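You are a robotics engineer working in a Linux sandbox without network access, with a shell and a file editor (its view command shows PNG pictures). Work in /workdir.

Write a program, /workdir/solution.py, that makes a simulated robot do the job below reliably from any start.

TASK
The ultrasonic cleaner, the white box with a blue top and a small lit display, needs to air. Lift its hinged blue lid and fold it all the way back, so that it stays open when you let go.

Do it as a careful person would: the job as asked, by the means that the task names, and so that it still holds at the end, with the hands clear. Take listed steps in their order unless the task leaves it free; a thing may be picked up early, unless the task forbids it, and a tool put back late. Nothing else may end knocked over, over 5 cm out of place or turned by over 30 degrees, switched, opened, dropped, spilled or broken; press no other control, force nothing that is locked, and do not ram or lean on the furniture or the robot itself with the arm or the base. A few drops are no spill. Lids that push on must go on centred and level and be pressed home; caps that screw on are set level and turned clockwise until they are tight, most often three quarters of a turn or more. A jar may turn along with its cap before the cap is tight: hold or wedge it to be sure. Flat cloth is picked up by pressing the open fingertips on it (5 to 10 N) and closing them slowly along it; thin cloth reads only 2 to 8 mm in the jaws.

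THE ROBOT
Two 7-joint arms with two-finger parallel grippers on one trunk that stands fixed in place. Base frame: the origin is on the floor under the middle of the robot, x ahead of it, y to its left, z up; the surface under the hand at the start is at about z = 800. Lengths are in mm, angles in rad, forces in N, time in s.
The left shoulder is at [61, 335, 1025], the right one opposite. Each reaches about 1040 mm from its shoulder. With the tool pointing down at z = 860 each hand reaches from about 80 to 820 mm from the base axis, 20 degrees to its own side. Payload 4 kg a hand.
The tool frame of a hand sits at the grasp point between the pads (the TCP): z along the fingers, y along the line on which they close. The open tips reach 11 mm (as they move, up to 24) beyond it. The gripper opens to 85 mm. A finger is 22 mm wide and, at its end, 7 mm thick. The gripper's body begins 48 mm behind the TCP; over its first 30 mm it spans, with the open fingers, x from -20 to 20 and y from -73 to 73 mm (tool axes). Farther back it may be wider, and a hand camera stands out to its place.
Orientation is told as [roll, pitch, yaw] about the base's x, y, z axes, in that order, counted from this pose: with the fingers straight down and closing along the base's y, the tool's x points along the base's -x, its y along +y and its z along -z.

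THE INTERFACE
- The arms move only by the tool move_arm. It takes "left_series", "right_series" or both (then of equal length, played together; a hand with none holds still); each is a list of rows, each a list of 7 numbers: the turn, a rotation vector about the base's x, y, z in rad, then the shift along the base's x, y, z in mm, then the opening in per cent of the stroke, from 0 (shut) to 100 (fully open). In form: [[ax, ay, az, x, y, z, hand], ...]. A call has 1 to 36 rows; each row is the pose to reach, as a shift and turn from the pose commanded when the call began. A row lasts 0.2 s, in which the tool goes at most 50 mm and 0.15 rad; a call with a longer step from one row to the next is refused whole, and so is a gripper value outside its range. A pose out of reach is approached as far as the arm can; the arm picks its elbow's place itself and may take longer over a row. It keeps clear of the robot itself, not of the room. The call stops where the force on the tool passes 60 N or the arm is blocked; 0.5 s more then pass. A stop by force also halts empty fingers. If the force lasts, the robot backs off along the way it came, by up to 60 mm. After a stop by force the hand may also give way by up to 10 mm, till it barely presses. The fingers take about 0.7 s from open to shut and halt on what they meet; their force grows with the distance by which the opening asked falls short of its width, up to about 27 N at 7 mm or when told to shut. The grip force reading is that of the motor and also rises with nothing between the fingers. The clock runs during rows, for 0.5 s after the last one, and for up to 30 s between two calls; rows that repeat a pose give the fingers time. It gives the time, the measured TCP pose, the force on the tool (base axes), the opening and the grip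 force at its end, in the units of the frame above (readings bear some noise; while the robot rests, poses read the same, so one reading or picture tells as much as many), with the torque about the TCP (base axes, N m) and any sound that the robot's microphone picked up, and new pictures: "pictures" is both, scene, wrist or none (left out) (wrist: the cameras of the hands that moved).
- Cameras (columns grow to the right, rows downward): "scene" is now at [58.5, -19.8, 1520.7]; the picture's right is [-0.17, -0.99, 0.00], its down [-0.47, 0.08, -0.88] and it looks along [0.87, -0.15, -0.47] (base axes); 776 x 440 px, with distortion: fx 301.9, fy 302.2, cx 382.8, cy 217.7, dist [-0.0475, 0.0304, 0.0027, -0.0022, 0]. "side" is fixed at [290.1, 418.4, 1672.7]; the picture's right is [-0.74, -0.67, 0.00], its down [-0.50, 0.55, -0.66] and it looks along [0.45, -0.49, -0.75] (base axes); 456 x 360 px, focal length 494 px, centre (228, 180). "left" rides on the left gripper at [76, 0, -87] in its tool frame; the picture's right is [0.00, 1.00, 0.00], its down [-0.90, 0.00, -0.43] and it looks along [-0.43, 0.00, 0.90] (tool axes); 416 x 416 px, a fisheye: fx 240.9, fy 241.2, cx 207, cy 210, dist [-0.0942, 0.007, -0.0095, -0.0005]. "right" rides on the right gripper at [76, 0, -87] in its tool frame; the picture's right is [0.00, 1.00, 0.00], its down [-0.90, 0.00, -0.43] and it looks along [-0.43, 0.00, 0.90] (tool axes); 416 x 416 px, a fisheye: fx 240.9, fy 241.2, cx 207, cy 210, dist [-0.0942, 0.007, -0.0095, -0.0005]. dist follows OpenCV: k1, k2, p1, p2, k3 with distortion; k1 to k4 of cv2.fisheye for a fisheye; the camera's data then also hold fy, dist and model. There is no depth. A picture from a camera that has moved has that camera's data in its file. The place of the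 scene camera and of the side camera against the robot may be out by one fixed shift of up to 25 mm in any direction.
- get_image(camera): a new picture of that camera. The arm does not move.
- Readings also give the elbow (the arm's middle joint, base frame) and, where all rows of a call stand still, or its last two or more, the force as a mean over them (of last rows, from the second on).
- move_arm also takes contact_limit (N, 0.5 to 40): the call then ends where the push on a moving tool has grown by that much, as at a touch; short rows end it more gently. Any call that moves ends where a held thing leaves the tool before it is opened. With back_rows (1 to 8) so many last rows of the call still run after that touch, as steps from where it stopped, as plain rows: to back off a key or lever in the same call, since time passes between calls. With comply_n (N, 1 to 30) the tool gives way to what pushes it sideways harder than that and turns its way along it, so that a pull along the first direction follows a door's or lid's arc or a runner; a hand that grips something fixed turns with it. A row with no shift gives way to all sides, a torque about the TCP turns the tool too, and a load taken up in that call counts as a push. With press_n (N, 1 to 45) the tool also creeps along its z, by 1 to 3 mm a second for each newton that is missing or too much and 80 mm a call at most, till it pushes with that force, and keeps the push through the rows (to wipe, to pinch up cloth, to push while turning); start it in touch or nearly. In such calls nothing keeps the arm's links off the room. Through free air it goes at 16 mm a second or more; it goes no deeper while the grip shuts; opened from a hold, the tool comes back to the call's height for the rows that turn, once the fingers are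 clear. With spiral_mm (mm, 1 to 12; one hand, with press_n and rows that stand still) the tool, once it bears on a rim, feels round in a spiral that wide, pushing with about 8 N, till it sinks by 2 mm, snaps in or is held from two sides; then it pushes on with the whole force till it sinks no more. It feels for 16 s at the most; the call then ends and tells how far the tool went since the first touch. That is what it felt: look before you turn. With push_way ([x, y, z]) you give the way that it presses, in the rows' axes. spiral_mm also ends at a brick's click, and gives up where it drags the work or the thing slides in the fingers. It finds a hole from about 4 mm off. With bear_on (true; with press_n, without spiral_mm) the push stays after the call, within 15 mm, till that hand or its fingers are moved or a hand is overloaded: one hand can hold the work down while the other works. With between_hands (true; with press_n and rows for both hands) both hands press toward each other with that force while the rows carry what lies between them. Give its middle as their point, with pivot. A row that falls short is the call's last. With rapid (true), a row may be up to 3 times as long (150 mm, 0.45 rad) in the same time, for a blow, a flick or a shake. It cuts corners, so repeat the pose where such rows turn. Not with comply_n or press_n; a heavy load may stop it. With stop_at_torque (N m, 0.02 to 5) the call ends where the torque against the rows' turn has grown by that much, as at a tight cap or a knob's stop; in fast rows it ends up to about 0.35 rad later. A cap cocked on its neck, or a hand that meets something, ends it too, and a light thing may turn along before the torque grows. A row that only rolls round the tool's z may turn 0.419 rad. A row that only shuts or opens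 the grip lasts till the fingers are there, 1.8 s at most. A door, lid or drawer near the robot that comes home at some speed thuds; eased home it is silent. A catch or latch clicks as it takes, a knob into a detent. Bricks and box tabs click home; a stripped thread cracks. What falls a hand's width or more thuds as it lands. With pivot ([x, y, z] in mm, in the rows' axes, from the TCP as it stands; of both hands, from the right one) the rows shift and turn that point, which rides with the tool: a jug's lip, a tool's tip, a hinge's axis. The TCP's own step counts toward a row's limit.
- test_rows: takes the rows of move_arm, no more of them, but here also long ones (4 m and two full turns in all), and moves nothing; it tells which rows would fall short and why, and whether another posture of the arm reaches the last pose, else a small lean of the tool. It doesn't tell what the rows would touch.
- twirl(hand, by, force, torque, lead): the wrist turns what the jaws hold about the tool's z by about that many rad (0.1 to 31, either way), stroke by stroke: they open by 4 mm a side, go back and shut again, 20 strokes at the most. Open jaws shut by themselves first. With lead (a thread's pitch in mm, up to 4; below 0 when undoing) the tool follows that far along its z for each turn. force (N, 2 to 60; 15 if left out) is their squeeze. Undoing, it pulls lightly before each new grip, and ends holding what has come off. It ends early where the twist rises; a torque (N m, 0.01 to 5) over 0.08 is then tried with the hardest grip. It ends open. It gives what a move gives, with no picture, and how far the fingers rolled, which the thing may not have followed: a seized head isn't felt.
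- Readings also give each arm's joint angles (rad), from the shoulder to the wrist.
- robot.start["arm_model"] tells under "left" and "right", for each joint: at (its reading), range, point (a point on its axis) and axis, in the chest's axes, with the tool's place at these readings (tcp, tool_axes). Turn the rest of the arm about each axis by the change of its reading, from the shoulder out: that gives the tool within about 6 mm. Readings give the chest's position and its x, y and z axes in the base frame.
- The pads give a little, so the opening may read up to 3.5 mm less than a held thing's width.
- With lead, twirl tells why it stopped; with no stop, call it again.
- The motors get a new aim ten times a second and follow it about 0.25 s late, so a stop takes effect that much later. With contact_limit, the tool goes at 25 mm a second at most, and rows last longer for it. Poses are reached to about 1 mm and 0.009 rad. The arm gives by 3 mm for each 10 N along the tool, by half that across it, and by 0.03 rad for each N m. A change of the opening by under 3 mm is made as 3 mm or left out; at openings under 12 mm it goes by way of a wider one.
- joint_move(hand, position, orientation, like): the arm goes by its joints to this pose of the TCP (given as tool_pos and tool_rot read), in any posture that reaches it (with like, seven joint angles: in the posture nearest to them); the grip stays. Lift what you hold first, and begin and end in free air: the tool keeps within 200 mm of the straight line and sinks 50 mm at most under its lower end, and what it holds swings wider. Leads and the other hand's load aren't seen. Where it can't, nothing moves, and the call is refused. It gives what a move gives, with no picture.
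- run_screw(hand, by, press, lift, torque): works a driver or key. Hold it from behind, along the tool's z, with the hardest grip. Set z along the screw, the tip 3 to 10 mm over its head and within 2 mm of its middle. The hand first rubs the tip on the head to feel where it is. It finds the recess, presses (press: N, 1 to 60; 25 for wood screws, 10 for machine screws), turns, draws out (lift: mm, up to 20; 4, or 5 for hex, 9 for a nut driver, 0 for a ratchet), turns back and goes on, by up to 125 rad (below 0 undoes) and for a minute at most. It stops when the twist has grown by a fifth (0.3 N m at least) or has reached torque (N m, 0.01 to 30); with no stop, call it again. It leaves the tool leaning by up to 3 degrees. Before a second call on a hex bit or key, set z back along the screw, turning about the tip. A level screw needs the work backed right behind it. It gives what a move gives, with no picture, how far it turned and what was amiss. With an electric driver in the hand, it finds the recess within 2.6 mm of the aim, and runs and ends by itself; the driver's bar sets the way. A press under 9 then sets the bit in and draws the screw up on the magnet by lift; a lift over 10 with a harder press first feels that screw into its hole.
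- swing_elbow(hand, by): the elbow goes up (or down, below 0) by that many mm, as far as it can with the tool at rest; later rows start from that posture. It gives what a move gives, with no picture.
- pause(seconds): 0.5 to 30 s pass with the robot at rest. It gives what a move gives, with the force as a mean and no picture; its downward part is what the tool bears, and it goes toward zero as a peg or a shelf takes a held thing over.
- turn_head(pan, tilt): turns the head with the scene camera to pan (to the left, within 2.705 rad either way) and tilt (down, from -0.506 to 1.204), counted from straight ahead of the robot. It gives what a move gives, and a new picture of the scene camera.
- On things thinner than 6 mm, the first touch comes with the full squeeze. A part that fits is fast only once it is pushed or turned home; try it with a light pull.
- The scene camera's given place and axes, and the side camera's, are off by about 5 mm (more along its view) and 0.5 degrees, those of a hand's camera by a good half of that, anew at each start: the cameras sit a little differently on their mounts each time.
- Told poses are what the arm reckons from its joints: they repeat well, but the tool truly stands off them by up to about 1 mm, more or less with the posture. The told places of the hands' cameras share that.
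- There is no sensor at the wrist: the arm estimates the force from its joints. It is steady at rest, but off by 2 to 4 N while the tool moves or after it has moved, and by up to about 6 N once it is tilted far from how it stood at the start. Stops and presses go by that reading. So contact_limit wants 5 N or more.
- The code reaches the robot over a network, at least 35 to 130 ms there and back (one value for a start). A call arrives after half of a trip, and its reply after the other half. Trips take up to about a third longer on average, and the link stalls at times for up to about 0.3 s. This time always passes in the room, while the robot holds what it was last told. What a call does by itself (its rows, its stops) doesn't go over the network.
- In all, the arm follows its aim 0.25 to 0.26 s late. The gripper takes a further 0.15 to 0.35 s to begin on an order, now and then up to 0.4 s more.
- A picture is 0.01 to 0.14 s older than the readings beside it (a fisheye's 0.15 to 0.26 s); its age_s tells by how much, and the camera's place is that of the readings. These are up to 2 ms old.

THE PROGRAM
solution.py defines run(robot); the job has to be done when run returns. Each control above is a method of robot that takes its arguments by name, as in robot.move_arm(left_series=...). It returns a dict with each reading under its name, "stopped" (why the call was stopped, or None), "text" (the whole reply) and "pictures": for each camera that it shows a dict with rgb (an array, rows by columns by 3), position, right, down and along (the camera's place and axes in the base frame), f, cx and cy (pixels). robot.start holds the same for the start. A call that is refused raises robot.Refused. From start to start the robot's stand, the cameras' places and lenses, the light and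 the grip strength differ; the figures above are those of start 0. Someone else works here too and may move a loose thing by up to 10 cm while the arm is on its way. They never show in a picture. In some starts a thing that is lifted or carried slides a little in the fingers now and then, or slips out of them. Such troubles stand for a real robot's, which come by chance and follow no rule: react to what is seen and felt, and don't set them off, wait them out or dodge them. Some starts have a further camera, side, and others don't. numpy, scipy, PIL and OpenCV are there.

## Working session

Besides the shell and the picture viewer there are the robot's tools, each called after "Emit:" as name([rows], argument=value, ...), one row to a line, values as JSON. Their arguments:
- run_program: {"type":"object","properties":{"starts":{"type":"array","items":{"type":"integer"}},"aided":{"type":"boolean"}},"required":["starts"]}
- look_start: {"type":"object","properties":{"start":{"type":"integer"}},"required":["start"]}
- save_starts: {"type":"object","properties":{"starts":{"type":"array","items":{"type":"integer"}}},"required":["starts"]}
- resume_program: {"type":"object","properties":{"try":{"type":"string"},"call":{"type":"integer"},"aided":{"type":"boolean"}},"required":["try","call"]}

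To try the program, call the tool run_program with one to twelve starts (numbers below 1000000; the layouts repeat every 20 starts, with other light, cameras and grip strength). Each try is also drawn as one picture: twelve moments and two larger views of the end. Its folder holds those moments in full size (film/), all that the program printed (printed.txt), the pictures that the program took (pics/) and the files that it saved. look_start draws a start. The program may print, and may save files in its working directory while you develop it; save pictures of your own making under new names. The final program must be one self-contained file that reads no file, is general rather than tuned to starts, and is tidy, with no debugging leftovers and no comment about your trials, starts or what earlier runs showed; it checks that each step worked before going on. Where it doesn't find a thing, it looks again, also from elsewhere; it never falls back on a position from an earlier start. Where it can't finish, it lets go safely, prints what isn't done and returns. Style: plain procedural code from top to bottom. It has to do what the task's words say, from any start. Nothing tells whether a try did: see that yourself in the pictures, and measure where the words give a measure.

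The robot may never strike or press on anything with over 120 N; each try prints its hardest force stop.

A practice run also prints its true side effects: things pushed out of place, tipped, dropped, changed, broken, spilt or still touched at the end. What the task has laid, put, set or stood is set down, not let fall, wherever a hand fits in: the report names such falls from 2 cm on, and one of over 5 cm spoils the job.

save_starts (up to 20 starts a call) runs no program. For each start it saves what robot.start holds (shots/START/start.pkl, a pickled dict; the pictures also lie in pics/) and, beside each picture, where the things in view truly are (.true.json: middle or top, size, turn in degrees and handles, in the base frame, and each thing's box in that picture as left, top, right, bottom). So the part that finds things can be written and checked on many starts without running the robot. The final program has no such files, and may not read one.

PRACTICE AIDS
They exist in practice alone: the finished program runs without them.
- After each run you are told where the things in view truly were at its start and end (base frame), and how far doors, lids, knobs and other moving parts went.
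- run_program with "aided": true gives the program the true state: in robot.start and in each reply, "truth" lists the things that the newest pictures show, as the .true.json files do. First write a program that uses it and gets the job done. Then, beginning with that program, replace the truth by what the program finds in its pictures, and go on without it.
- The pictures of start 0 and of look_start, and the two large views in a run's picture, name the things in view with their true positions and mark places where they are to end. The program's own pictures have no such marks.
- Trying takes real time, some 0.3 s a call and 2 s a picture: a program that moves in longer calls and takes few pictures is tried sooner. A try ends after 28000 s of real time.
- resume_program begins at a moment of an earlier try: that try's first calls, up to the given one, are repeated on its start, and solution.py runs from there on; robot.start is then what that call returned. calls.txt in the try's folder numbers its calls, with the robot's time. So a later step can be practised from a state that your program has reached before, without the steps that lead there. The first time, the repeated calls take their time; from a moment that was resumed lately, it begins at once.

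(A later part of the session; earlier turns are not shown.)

Emit:
run_program(starts=[10,11])

```text
start 10: the program ran to its end; ended at 122 s after 72 calls; force stops 0; side effects: none; picture: runs/006_start10/film.png
truly, at the start (base frame, mm): cleaner lid middle [926.0, -100.0, 917.0], turned to -0.0 degrees (shut 0.0, open 100.0); sponge middle [530.0, 220.0, 816.0]; kitchen scale tare button middle [634.0, 135.0, 819.0], slid to -0.0 (shut 0.0, open 2.0)
truly, at the end (base frame, mm): cleaner lid middle [1010.0, -100.0, 983.0], turned to 100.0 degrees (shut 0.0, open 100.0); truck wheel middle [755.0, -200.0, 843.0], turned -90.0 degrees; wheel nut middle [731.0, -59.0, 808.0], turned -90.0 degrees; wheel nut middle [749.0, -59.0, 808.0], turned -90.0 degrees; steel parts dish middle [740.0, -50.0, 810.0], turned -90.0 degrees; wheel nut middle [731.0, -41.0, 808.0], turned -90.0 degrees; wheel nut middle [749.0, -41.0, 808.0], turned -90.0 degrees; paint brush middle [645.0, -20.0, 808.0], turned -88.0 degrees; spare 58-tooth spur gear middle [620.0, -160.0, 804.0], turned -90.0 degrees; cleaner start key middle [849.0, -102.0, 824.0], slid to -0.0 (shut 0.0, open 2.0); spare 56-tooth spur gear middle [600.0, -240.0, 804.0], turned -90.0 degrees; ultrasonic cleaner middle [922.0, -100.0, 856.0], turned -90.0 degrees; bottom right small parts cabinet drawer middle [985.0, -126.0, 1129.0], slid to 0.0 (shut 0.0, open 125.0); bottom third small parts cabinet drawer middle [985.0, -29.0, 1129.0], slid to 0.0 (shut 0.0, open 125.0); kitchen scale tare button middle [634.0, 135.0, 819.0], slid to -0.0 (shut 0.0, open 2.0); third right small parts cabinet drawer middle [985.0, -126.0, 1202.0], slid to 0.0 (shut 0.0, open 125.0)
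truly, parts that move: cleaner lid turns from 0 (shut) to 100 (open) degrees: -0 at the start, -0 to 100 on the way, 100 at the end; kitchen scale tare button slides from 0 (shut) to 2 (open) mm: -0 at the start, -0 to -0 on the way, -0 at the end; bottom right small parts cabinet drawer slides from 0 (shut) to 125 (open) mm: 0 at the start, 0 to 0 on the way, 0 at the end; bottom third small parts cabinet drawer slides from 0 (shut) to 125 (open) mm: 0 at the start, 0 to 0 on the way, 0 at the end; third right small parts cabinet drawer slides from 0 (shut) to 125 (open) mm: 0 at the start, 0 to 0 on the way, 0 at the end; third third small parts cabinet drawer slides from 0 (shut) to 125 (open) mm: 0 at the start, 0 to 0 on the way, 0 at the end; cleaner start key slides from 0 (shut) to 2 (open) mm: -0 at the start, -0 to -0 on the way, -0 at the end; second right small parts cabinet drawer slides from 0 (shut) to 125 (open) mm: 0 at the start, 0 to 0 on the way, 0 at the end
INJ blind
locate False [ 1.043e+03 -1.073e+02  9.150e+02 -3.000e-01  0.000e+00]
locate True [ 997.5 -103.2  916.    -0.     0. ]
locate True [ 9.968e+02 -1.034e+02  9.150e+02 -1.000e-01  0.000e+00]
INJ short
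The lid did not come along with the fingers.
locate True [ 9.962e+02 -1.037e+02  9.160e+02 -1.000e-01  0.000e+00]
locate True [ 9.970e+02 -1.034e+02  9.168e+02 -1.000e-01  0.000e+00]
locate True [ 996.9 -103.5  915.2   -0.     0. ]
INJ skip ease
locate True [ 9.995e+02 -1.036e+02  9.155e+02  3.000e-01  8.990e+01]
locate True [ 9.988e+02 -1.033e+02  9.155e+02  4.000e-01  8.950e+01]
locate True [ 9.974e+02 -1.036e+02  9.163e+02 -1.000e-01  1.000e+02]
locate True [ 9.989e+02 -1.031e+02  9.146e+02 -4.000e-01  9.800e+01]
Done: the lid stays open at 100 degrees and the hands are clear.

start 11: the program ran to its end; ended at 129 s after 74 calls; force stops 0; side effects: none; picture: runs/006_start11/film.png
truly, at the start (base frame, mm): cleaner lid middle [926.0, 100.0, 917.0], turned to -0.0 degrees (shut 0.0, open 100.0); rear right wheel hub middle [513.0, -284.0, 854.0], turned to 0.0 degrees (shut 0.0, open 360.0); sponge middle [530.0, 420.0, 816.0]; spare 56-tooth spur gear middle [600.0, -40.0, 804.0], turned -90.0 degrees; kitchen scale tare button middle [634.0, 335.0, 819.0], slid to -0.0 (shut 0.0, open 2.0); paint brush middle [645.0, 180.0, 808.0], turned -88.0 degrees
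truly, at the end (base frame, mm): cleaner lid middle [1010.0, 100.0, 983.0], turned to 100.0 degrees (shut 0.0, open 100.0); truck wheel middle [755.0, 0.0, 843.0], turned -90.0 degrees; steel parts dish middle [740.0, 150.0, 810.0], turned -90.0 degrees; paint brush middle [645.0, 180.0, 808.0], turned -88.0 degrees; spare 58-tooth spur gear middle [620.0, 40.0, 804.0], turned -90.0 degrees; spare 56-tooth spur gear middle [600.0, -40.0, 804.0], turned -90.0 degrees; M3 x 12 screw middle [967.0, 87.0, 1119.0], turned -90.0 degrees; ultrasonic cleaner middle [922.0, 100.0, 856.0], turned -90.0 degrees; bottom right small parts cabinet drawer middle [985.0, 74.0, 1129.0], slid to 0.0 (shut 0.0, open 125.0); bottom third small parts cabinet drawer middle [985.0, 171.0, 1129.0], slid to 0.0 (shut 0.0, open 125.0); kitchen scale tare button middle [634.0, 335.0, 819.0], slid to -0.0 (shut 0.0, open 2.0); M2.5 x 10 screw middle [967.0, 281.0, 1118.0], turned -90.0 degrees; rear right wheel hub middle [513.0, -284.0, 854.0], turned to 0.0 degrees (shut 0.0, open 360.0); third right small parts cabinet drawer middle [985.0, 74.0, 1202.0], slid to 0.0 (shut 0.0, open 125.0); 12 mm socket screw middle [648.0, -162.0, 804.0], turned -90.0 degrees; third third small parts cabinet drawer middle [985.0, 171.0, 1202.0], slid to 0.0 (shut 0.0, open 125.0)
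truly, parts that move: cleaner lid turns from 0 (shut) to 100 (open) degrees: -0 at the start, -0 to 100 on the way, 100 at the end; rear right wheel hub turns from 0 (shut) to 360 (open) degrees: 0 at the start, 0 to 0 on the way, 0 at the end; kitchen scale tare button slides from 0 (shut) to 2 (open) mm: -0 at the start, -0 to -0 on the way, -0 at the end; spur gear turns from 0 (shut) to 360 (open) degrees: 0 at the start, 0 to 0 on the way, 0 at the end; rear outer door latch turns from 0 (shut) to 90 (open) degrees: 0 at the start, 0 to 0 on the way, 0 at the end; bottom right small parts cabinet drawer slides from 0 (shut) to 125 (open) mm: 0 at the start, 0 to 0 on the way, 0 at the end; bottom third small parts cabinet drawer slides from 0 (shut) to 125 (open) mm: 0 at the start, 0 to 0 on the way, 0 at the end; third right small parts cabinet drawer slides from 0 (shut) to 125 (open) mm: 0 at the start, 0 to 0 on the way, 0 at the end
INJ blind
locate False [ 1.0278e+03  1.0740e+02  9.1500e+02 -1.0000e-01  0.0000e+00]
locate True [9.946e+02 1.026e+02 9.128e+02 2.000e-01 0.000e+00]
locate True [9.938e+02 1.024e+02 9.123e+02 2.000e-01 0.000e+00]
INJ short
The lid did not come along with the fingers.
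locate True [9.945e+02 1.026e+02 9.123e+02 1.000e-01 0.000e+00]
locate True [994.7 102.3 912.5   0.    0. ]
locate True [9.936e+02 1.022e+02 9.127e+02 1.000e-01 0.000e+00]
INJ skip ease
locate True [9.979e+02 1.018e+02 9.119e+02 1.000e-01 8.570e+01]
locate True [9.983e+02 1.025e+02 9.121e+02 7.000e-01 8.510e+01]
locate True [ 9.972e+02  1.023e+02  9.110e+02 -3.000e-01  9.870e+01]
locate True [ 9.995e+02  1.027e+02  9.101e+02 -2.000e-01  9.620e+01]
Done: the lid stays open at 99 degrees and the hands are clear.
```

```bash
cd /workdir && tail -3 solution.py && cat dev/final.py dev/inject.py > solution.py && echo 'MODE = ("aside","deep")' >> solution.py && tail -2 solution.py
```

```text
    g.update(ease_to_stop=ease, deepened=deep, locate_lid=loc, survey=surv, line_up=line)
    _run(robot)
MODE = ("blind","short","skip")
    _run(robot)
MODE = ("aside","deep")
```

Emit:
run_program(starts=[12,13])

```text
start 12: the program ran to its end; ended at 75 s after 43 calls; force stops 0; side effects: none; picture: runs/007_start12/film.png
truly, at the start (base frame, mm): cleaner lid middle [926.0, 50.0, 917.0], turned to -0.0 degrees (shut 0.0, open 100.0); sponge middle [530.0, 370.0, 816.0]; kitchen scale tare button middle [634.0, 285.0, 819.0], slid to -0.0 (shut 0.0, open 2.0); paint brush middle [645.0, 130.0, 808.0], turned -88.0 degrees; rear right wheel hub middle [513.0, -334.0, 854.0], turned to 0.0 degrees (shut 0.0, open 360.0)
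truly, at the end (base frame, mm): cleaner lid middle [1024.0, 49.0, 983.0], turned to 100.0 degrees (shut 0.0, open 100.0); truck wheel middle [755.0, -50.0, 843.0], turned -90.0 degrees; wheel nut middle [731.0, 91.0, 808.0], turned -90.0 degrees; wheel nut middle [749.0, 91.0, 808.0], turned -90.0 degrees; wheel nut middle [731.0, 109.0, 808.0], turned -90.0 degrees; steel parts dish middle [740.0, 100.0, 810.0], turned -90.0 degrees; wheel nut middle [749.0, 109.0, 808.0], turned -90.0 degrees; paint brush middle [645.0, 130.0, 808.0], turned -88.0 degrees; spare 58-tooth spur gear middle [620.0, -10.0, 804.0], turned -90.0 degrees; cleaner start key middle [863.0, 45.0, 824.0], slid to -0.0 (shut 0.0, open 2.0); spare 56-tooth spur gear middle [600.0, -90.0, 804.0], turned -90.0 degrees; M3 x 12 screw middle [967.0, 37.0, 1119.0], turned -90.0 degrees; M3 x 8 screw middle [967.0, 134.0, 1117.0], turned -90.0 degrees; M3 x 12 screw middle [979.0, 11.0, 1119.0], turned -90.0 degrees; ultrasonic cleaner middle [937.0, 48.0, 856.0], turned -89.0 degrees; bottom right small parts cabinet drawer middle [985.0, 24.0, 1129.0], slid to 0.0 (shut 0.0, open 125.0)
truly, parts that move: cleaner lid turns from 0 (shut) to 100 (open) degrees: -0 at the start, -0 to 100 on the way, 100 at the end; kitchen scale tare button slides from 0 (shut) to 2 (open) mm: -0 at the start, -0 to -0 on the way, -0 at the end; rear right wheel hub turns from 0 (shut) to 360 (open) degrees: 0 at the start, 0 to 0 on the way, 0 at the end; bottom right small parts cabinet drawer slides from 0 (shut) to 125 (open) mm: 0 at the start, 0 to 0 on the way, 0 at the end; bottom third small parts cabinet drawer slides from 0 (shut) to 125 (open) mm: 0 at the start, 0 to 0 on the way, 0 at the end; third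 right small parts cabinet drawer slides from 0 (shut) to 125 (open) mm: 0 at the start, 0 to 0 on the way, 0 at the end; cleaner start key slides from 0 (shut) to 2 (open) mm: -0 at the start, -0 to -0 on the way, -0 at the end; third third small parts cabinet drawer slides from 0 (shut) to 125 (open) mm: 0 at the start, 0 to 0 on the way, 0 at the end
locate False [ 1.03e+03  3.18e+01  9.15e+02 -5.00e-01  0.00e+00]
locate True [ 9.944e+02  4.400e+01  9.170e+02 -6.000e-01  0.000e+00]
INJ aside
locate True [ 9.934e+02  4.500e+01  9.151e+02 -5.000e-01  0.000e+00]
locate True [ 9.933e+02  4.480e+01  9.158e+02 -6.000e-01  0.000e+00]
INJ deep
locate True [ 1.0109e+03  4.5800e+01  9.1380e+02 -7.0000e-01  9.8600e+01]
locate True [1013.8   43.5  913.2   -1.3   97.3]
Done: the lid stays open at 99 degrees and the hands are clear.

start 13: the program ran to its end; ended at 107 s after 65 calls; force stops 0; side effects: none; picture: runs/007_start13/film.png
truly, at the start (base frame, mm): cleaner lid middle [926.0, -100.0, 917.0], turned to -0.0 degrees (shut 0.0, open 100.0); sponge middle [530.0, 220.0, 816.0]; kitchen scale tare button middle [634.0, 135.0, 819.0], slid to -0.0 (shut 0.0, open 2.0)
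truly, at the end (base frame, mm): cleaner lid middle [1012.0, -100.0, 983.0], turned to 100.0 degrees (shut 0.0, open 100.0); truck wheel middle [755.0, -200.0, 843.0], turned -90.0 degrees; wheel nut middle [731.0, -59.0, 808.0], turned -90.0 degrees; wheel nut middle [749.0, -59.0, 808.0], turned -90.0 degrees; steel parts dish middle [740.0, -50.0, 810.0], turned -90.0 degrees; wheel nut middle [731.0, -41.0, 808.0], turned -90.0 degrees; wheel nut middle [749.0, -41.0, 808.0], turned -90.0 degrees; paint brush middle [645.0, -20.0, 808.0], turned -88.0 degrees; spare 58-tooth spur gear middle [620.0, -160.0, 804.0], turned -90.0 degrees; cleaner start key middle [851.0, -101.0, 824.0], slid to -0.0 (shut 0.0, open 2.0); spare 56-tooth spur gear middle [600.0, -240.0, 804.0], turned -90.0 degrees; M3 x 12 screw middle [966.0, -113.0, 1119.0], turned -90.0 degrees; ultrasonic cleaner middle [924.0, -100.0, 856.0], turned -90.0 degrees; M3 x 12 screw middle [978.0, -139.0, 1119.0], turned -90.0 degrees; bottom right small parts cabinet drawer middle [985.0, -126.0, 1129.0], slid to 0.0 (shut 0.0, open 125.0); bottom third small parts cabinet drawer middle [985.0, -29.0, 1129.0], slid to 0.0 (shut 0.0, open 125.0)
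truly, parts that move: cleaner lid turns from 0 (shut) to 100 (open) degrees: -0 at the start, -0 to 100 on the way, 100 at the end; kitchen scale tare button slides from 0 (shut) to 2 (open) mm: -0 at the start, -0 to -0 on the way, -0 at the end; bottom right small parts cabinet drawer slides from 0 (shut) to 125 (open) mm: 0 at the start, 0 to 0 on the way, 0 at the end; bottom third small parts cabinet drawer slides from 0 (shut) to 125 (open) mm: 0 at the start, 0 to 0 on the way, 0 at the end; third right small parts cabinet drawer slides from 0 (shut) to 125 (open) mm: 0 at the start, 0 to 0 on the way, 0 at the end; third third small parts cabinet drawer slides from 0 (shut) to 125 (open) mm: 0 at the start, 0 to 0 on the way, 0 at the end; cleaner start key slides from 0 (shut) to 2 (open) mm: -0 at the start, -0 to -0 on the way, -0 at the end; bottom second small parts cabinet drawer slides from 0 (shut) to 125 (open) mm: 0 at the start, 0 to 0 on the way, 0 at the end
locate False [1024.   -79.4  915.     1.2    0. ]
locate True [ 9.952e+02 -9.920e+01  9.158e+02  1.000e-01  0.000e+00]
INJ aside
locate True [ 9.949e+02 -9.970e+01  9.147e+02  1.000e-01  0.000e+00]
locate True [ 9.949e+02 -1.001e+02  9.150e+02  2.000e-01  0.000e+00]
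INJ deep
The right hand was stopped: stopped in row 3 (right hand): the force on the tool changed by as much as was asked; the commanded pose now lies on the row's line, as far along as the tool got
locate True [ 9.970e+02 -9.980e+01  9.152e+02 -3.000e-01  0.000e+00]
locate True [ 9.969e+02 -9.880e+01  9.154e+02 -2.000e-01  0.000e+00]
locate True [ 9.971e+02 -9.990e+01  9.147e+02 -2.000e-01  0.000e+00]
locate True [ 996.6 -100.9  914.2    0.   100.1]
locate True [ 9.993e+02 -9.910e+01  9.125e+02 -5.000e-01  9.820e+01]
Done: the lid stays open at 100 degrees and the hands are clear.
```

```bash
cd /workdir && cat dev/final.py dev/inject.py > solution.py && echo 'MODE = ("far","late")' >> solution.py && tail -1 solution.py
```

```text
MODE = ("far","late")
```

Emit:
run_program(starts=[10,11])

```text
start 10: the program ran to its end; ended at 110 s after 64 calls; force stops 0; side effects: none; picture: runs/008_start10/film.png
truly, at the start (base frame, mm): cleaner lid middle [926.0, -100.0, 917.0], turned to -0.0 degrees (shut 0.0, open 100.0); sponge middle [530.0, 220.0, 816.0]; kitchen scale tare button middle [634.0, 135.0, 819.0], slid to -0.0 (shut 0.0, open 2.0)
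truly, at the end (base frame, mm): cleaner lid middle [1010.0, -100.0, 983.0], turned to 100.0 degrees (shut 0.0, open 100.0); truck wheel middle [755.0, -200.0, 843.0], turned -90.0 degrees; wheel nut middle [731.0, -59.0, 808.0], turned -90.0 degrees; wheel nut middle [749.0, -59.0, 808.0], turned -90.0 degrees; steel parts dish middle [740.0, -50.0, 810.0], turned -90.0 degrees; wheel nut middle [731.0, -41.0, 808.0], turned -90.0 degrees; wheel nut middle [749.0, -41.0, 808.0], turned -90.0 degrees; paint brush middle [645.0, -20.0, 808.0], turned -88.0 degrees; spare 58-tooth spur gear middle [620.0, -160.0, 804.0], turned -90.0 degrees; cleaner start key middle [849.0, -103.0, 824.0], slid to -0.0 (shut 0.0, open 2.0); spare 56-tooth spur gear middle [600.0, -240.0, 804.0], turned -90.0 degrees; M3 x 12 screw middle [966.0, -113.0, 1119.0], turned -90.0 degrees; ultrasonic cleaner middle [923.0, -100.0, 856.0], turned -90.0 degrees; M3 x 12 screw middle [978.0, -139.0, 1119.0], turned -90.0 degrees; bottom right small parts cabinet drawer middle [985.0, -126.0, 1129.0], slid to 0.0 (shut 0.0, open 125.0); bottom third small parts cabinet drawer middle [985.0, -29.0, 1129.0], slid to 0.0 (shut 0.0, open 125.0)
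truly, parts that move: cleaner lid turns from 0 (shut) to 100 (open) degrees: -0 at the start, -0 to 100 on the way, 100 at the end; kitchen scale tare button slides from 0 (shut) to 2 (open) mm: -0 at the start, -0 to -0 on the way, -0 at the end; bottom right small parts cabinet drawer slides from 0 (shut) to 125 (open) mm: 0 at the start, 0 to 0 on the way, 0 at the end; bottom third small parts cabinet drawer slides from 0 (shut) to 125 (open) mm: 0 at the start, 0 to 0 on the way, 0 at the end; third right small parts cabinet drawer slides from 0 (shut) to 125 (open) mm: 0 at the start, 0 to 0 on the way, 0 at the end; third third small parts cabinet drawer slides from 0 (shut) to 125 (open) mm: 0 at the start, 0 to 0 on the way, 0 at the end; cleaner start key slides from 0 (shut) to 2 (open) mm: -0 at the start, -0 to -0 on the way, -0 at the end; second right small parts cabinet drawer slides from 0 (shut) to 125 (open) mm: 0 at the start, 0 to 0 on the way, 0 at the end
locate False [ 1.0415e+03 -1.0610e+02  9.1500e+02 -5.0000e-01  0.0000e+00]
locate True [ 9.976e+02 -1.034e+02  9.166e+02 -1.000e-01  0.000e+00]
INJ far
The right hand was stopped: stopped in row 8 (right hand): the force on the tool changed by as much as was asked; the commanded pose now lies on the row's line, as far along as the tool got
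locate True [ 9.979e+02 -1.037e+02  9.159e+02  1.000e-01  0.000e+00]
locate True [ 9.986e+02 -1.037e+02  9.157e+02  2.000e-01  0.000e+00]
locate True [ 9.974e+02 -1.035e+02  9.152e+02  2.000e-01  0.000e+00]
INJ late
The lid did not come along with the fingers.
locate True [ 997.2 -103.2  915.5   -0.     0. ]
locate True [ 9.977e+02 -1.027e+02  9.161e+02  2.000e-01  0.000e+00]
locate True [ 9.974e+02 -1.030e+02  9.152e+02  2.000e-01  0.000e+00]
locate True [ 9.980e+02 -1.031e+02  9.163e+02  2.000e-01  9.990e+01]
locate True [ 1.000e+03 -1.032e+02  9.150e+02 -1.000e-01  9.770e+01]
Done: the lid stays open at 100 degrees and the hands are clear.

start 11: the program ran to its end; ended at 117 s after 63 calls; force stops 0; side effects: none; picture: runs/008_start11/film.png
truly, at the start (base frame, mm): cleaner lid middle [926.0, 100.0, 917.0], turned to -0.0 degrees (shut 0.0, open 100.0); rear right wheel hub middle [513.0, -284.0, 854.0], turned to 0.0 degrees (shut 0.0, open 360.0); sponge middle [530.0, 420.0, 816.0]; spare 56-tooth spur gear middle [600.0, -40.0, 804.0], turned -90.0 degrees; kitchen scale tare button middle [634.0, 335.0, 819.0], slid to -0.0 (shut 0.0, open 2.0); paint brush middle [645.0, 180.0, 808.0], turned -88.0 degrees
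truly, at the end (base frame, mm): cleaner lid middle [1011.0, 100.0, 983.0], turned to 100.0 degrees (shut 0.0, open 100.0); truck wheel middle [755.0, 0.0, 843.0], turned -90.0 degrees; steel parts dish middle [740.0, 150.0, 810.0], turned -90.0 degrees; paint brush middle [645.0, 180.0, 808.0], turned -88.0 degrees; spare 58-tooth spur gear middle [620.0, 40.0, 804.0], turned -90.0 degrees; cleaner start key middle [849.0, 97.0, 824.0], slid to -0.0 (shut 0.0, open 2.0); spare 56-tooth spur gear middle [600.0, -40.0, 804.0], turned -90.0 degrees; ultrasonic cleaner middle [923.0, 100.0, 856.0], turned -90.0 degrees; M3 x 8 screw middle [967.0, 184.0, 1117.0], turned -90.0 degrees; M3 x 12 screw middle [979.0, 61.0, 1119.0], turned -90.0 degrees; bottom right small parts cabinet drawer middle [985.0, 74.0, 1129.0], slid to 0.0 (shut 0.0, open 125.0); kitchen scale tare button middle [634.0, 335.0, 819.0], slid to -0.0 (shut 0.0, open 2.0); bottom third small parts cabinet drawer middle [985.0, 171.0, 1129.0], slid to 0.0 (shut 0.0, open 125.0); rear right wheel hub middle [513.0, -284.0, 854.0], turned to 0.0 degrees (shut 0.0, open 360.0); M2.5 x 10 screw middle [967.0, 281.0, 1118.0], turned -90.0 degrees; third right small parts cabinet drawer middle [985.0, 74.0, 1202.0], slid to 0.0 (shut 0.0, open 125.0)
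truly, parts that move: cleaner lid turns from 0 (shut) to 100 (open) degrees: -0 at the start, -0 to 100 on the way, 100 at the end; rear right wheel hub turns from 0 (shut) to 360 (open) degrees: 0 at the start, 0 to 0 on the way, 0 at the end; kitchen scale tare button slides from 0 (shut) to 2 (open) mm: -0 at the start, -0 to -0 on the way, -0 at the end; spur gear turns from 0 (shut) to 360 (open) degrees: 0 at the start, 0 to 0 on the way, 0 at the end; bottom right small parts cabinet drawer slides from 0 (shut) to 125 (open) mm: 0 at the start, 0 to 0 on the way, 0 at the end; bottom third small parts cabinet drawer slides from 0 (shut) to 125 (open) mm: 0 at the start, 0 to 0 on the way, 0 at the end; third right small parts cabinet drawer slides from 0 (shut) to 125 (open) mm: 0 at the start, 0 to 0 on the way, 0 at the end; third third small parts cabinet drawer slides from 0 (shut) to 125 (open) mm: 0 at the start, 0 to 0 on the way, 0 at the end
locate False [ 1.0259e+03  1.0680e+02  9.1500e+02 -4.0000e-01  0.0000e+00]
locate True [9.946e+02 1.024e+02 9.124e+02 1.000e-01 0.000e+00]
INJ far
locate True [9.954e+02 1.019e+02 9.121e+02 7.000e-01 0.000e+00]
locate True [9.946e+02 1.026e+02 9.123e+02 4.000e-01 0.000e+00]
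INJ late
The lid did not come along with the fingers.
locate True [9.959e+02 1.027e+02 9.119e+02 4.000e-01 0.000e+00]
locate True [9.959e+02 1.028e+02 9.126e+02 4.000e-01 0.000e+00]
locate True [9.945e+02 1.025e+02 9.122e+02 4.000e-01 0.000e+00]
locate True [ 9.985e+02  1.026e+02  9.108e+02 -1.000e-01  9.840e+01]
locate True [1000.1  102.8  910.1    0.    96.7]
Done: the lid stays open at 98 degrees and the hands are clear.
```

```bash
cd /workdir && cp dev/final.py solution.py && python -m py_compile solution.py && grep -c -E "INJ|MODE|truth|open\(" solution.py; tail -5 solution.py; md5sum solution.py
```

```text
0

    if lid is None:
        print("Not done: the hand's camera does not find the lid, so it is not known to be open.")
    else:
        print(f"Not done: the lid stands at about {lid[ANGLE]:.0f} degrees, not all the way back.")
f65d1325b0a272343cc3f964a4b7103d  solution.py
```

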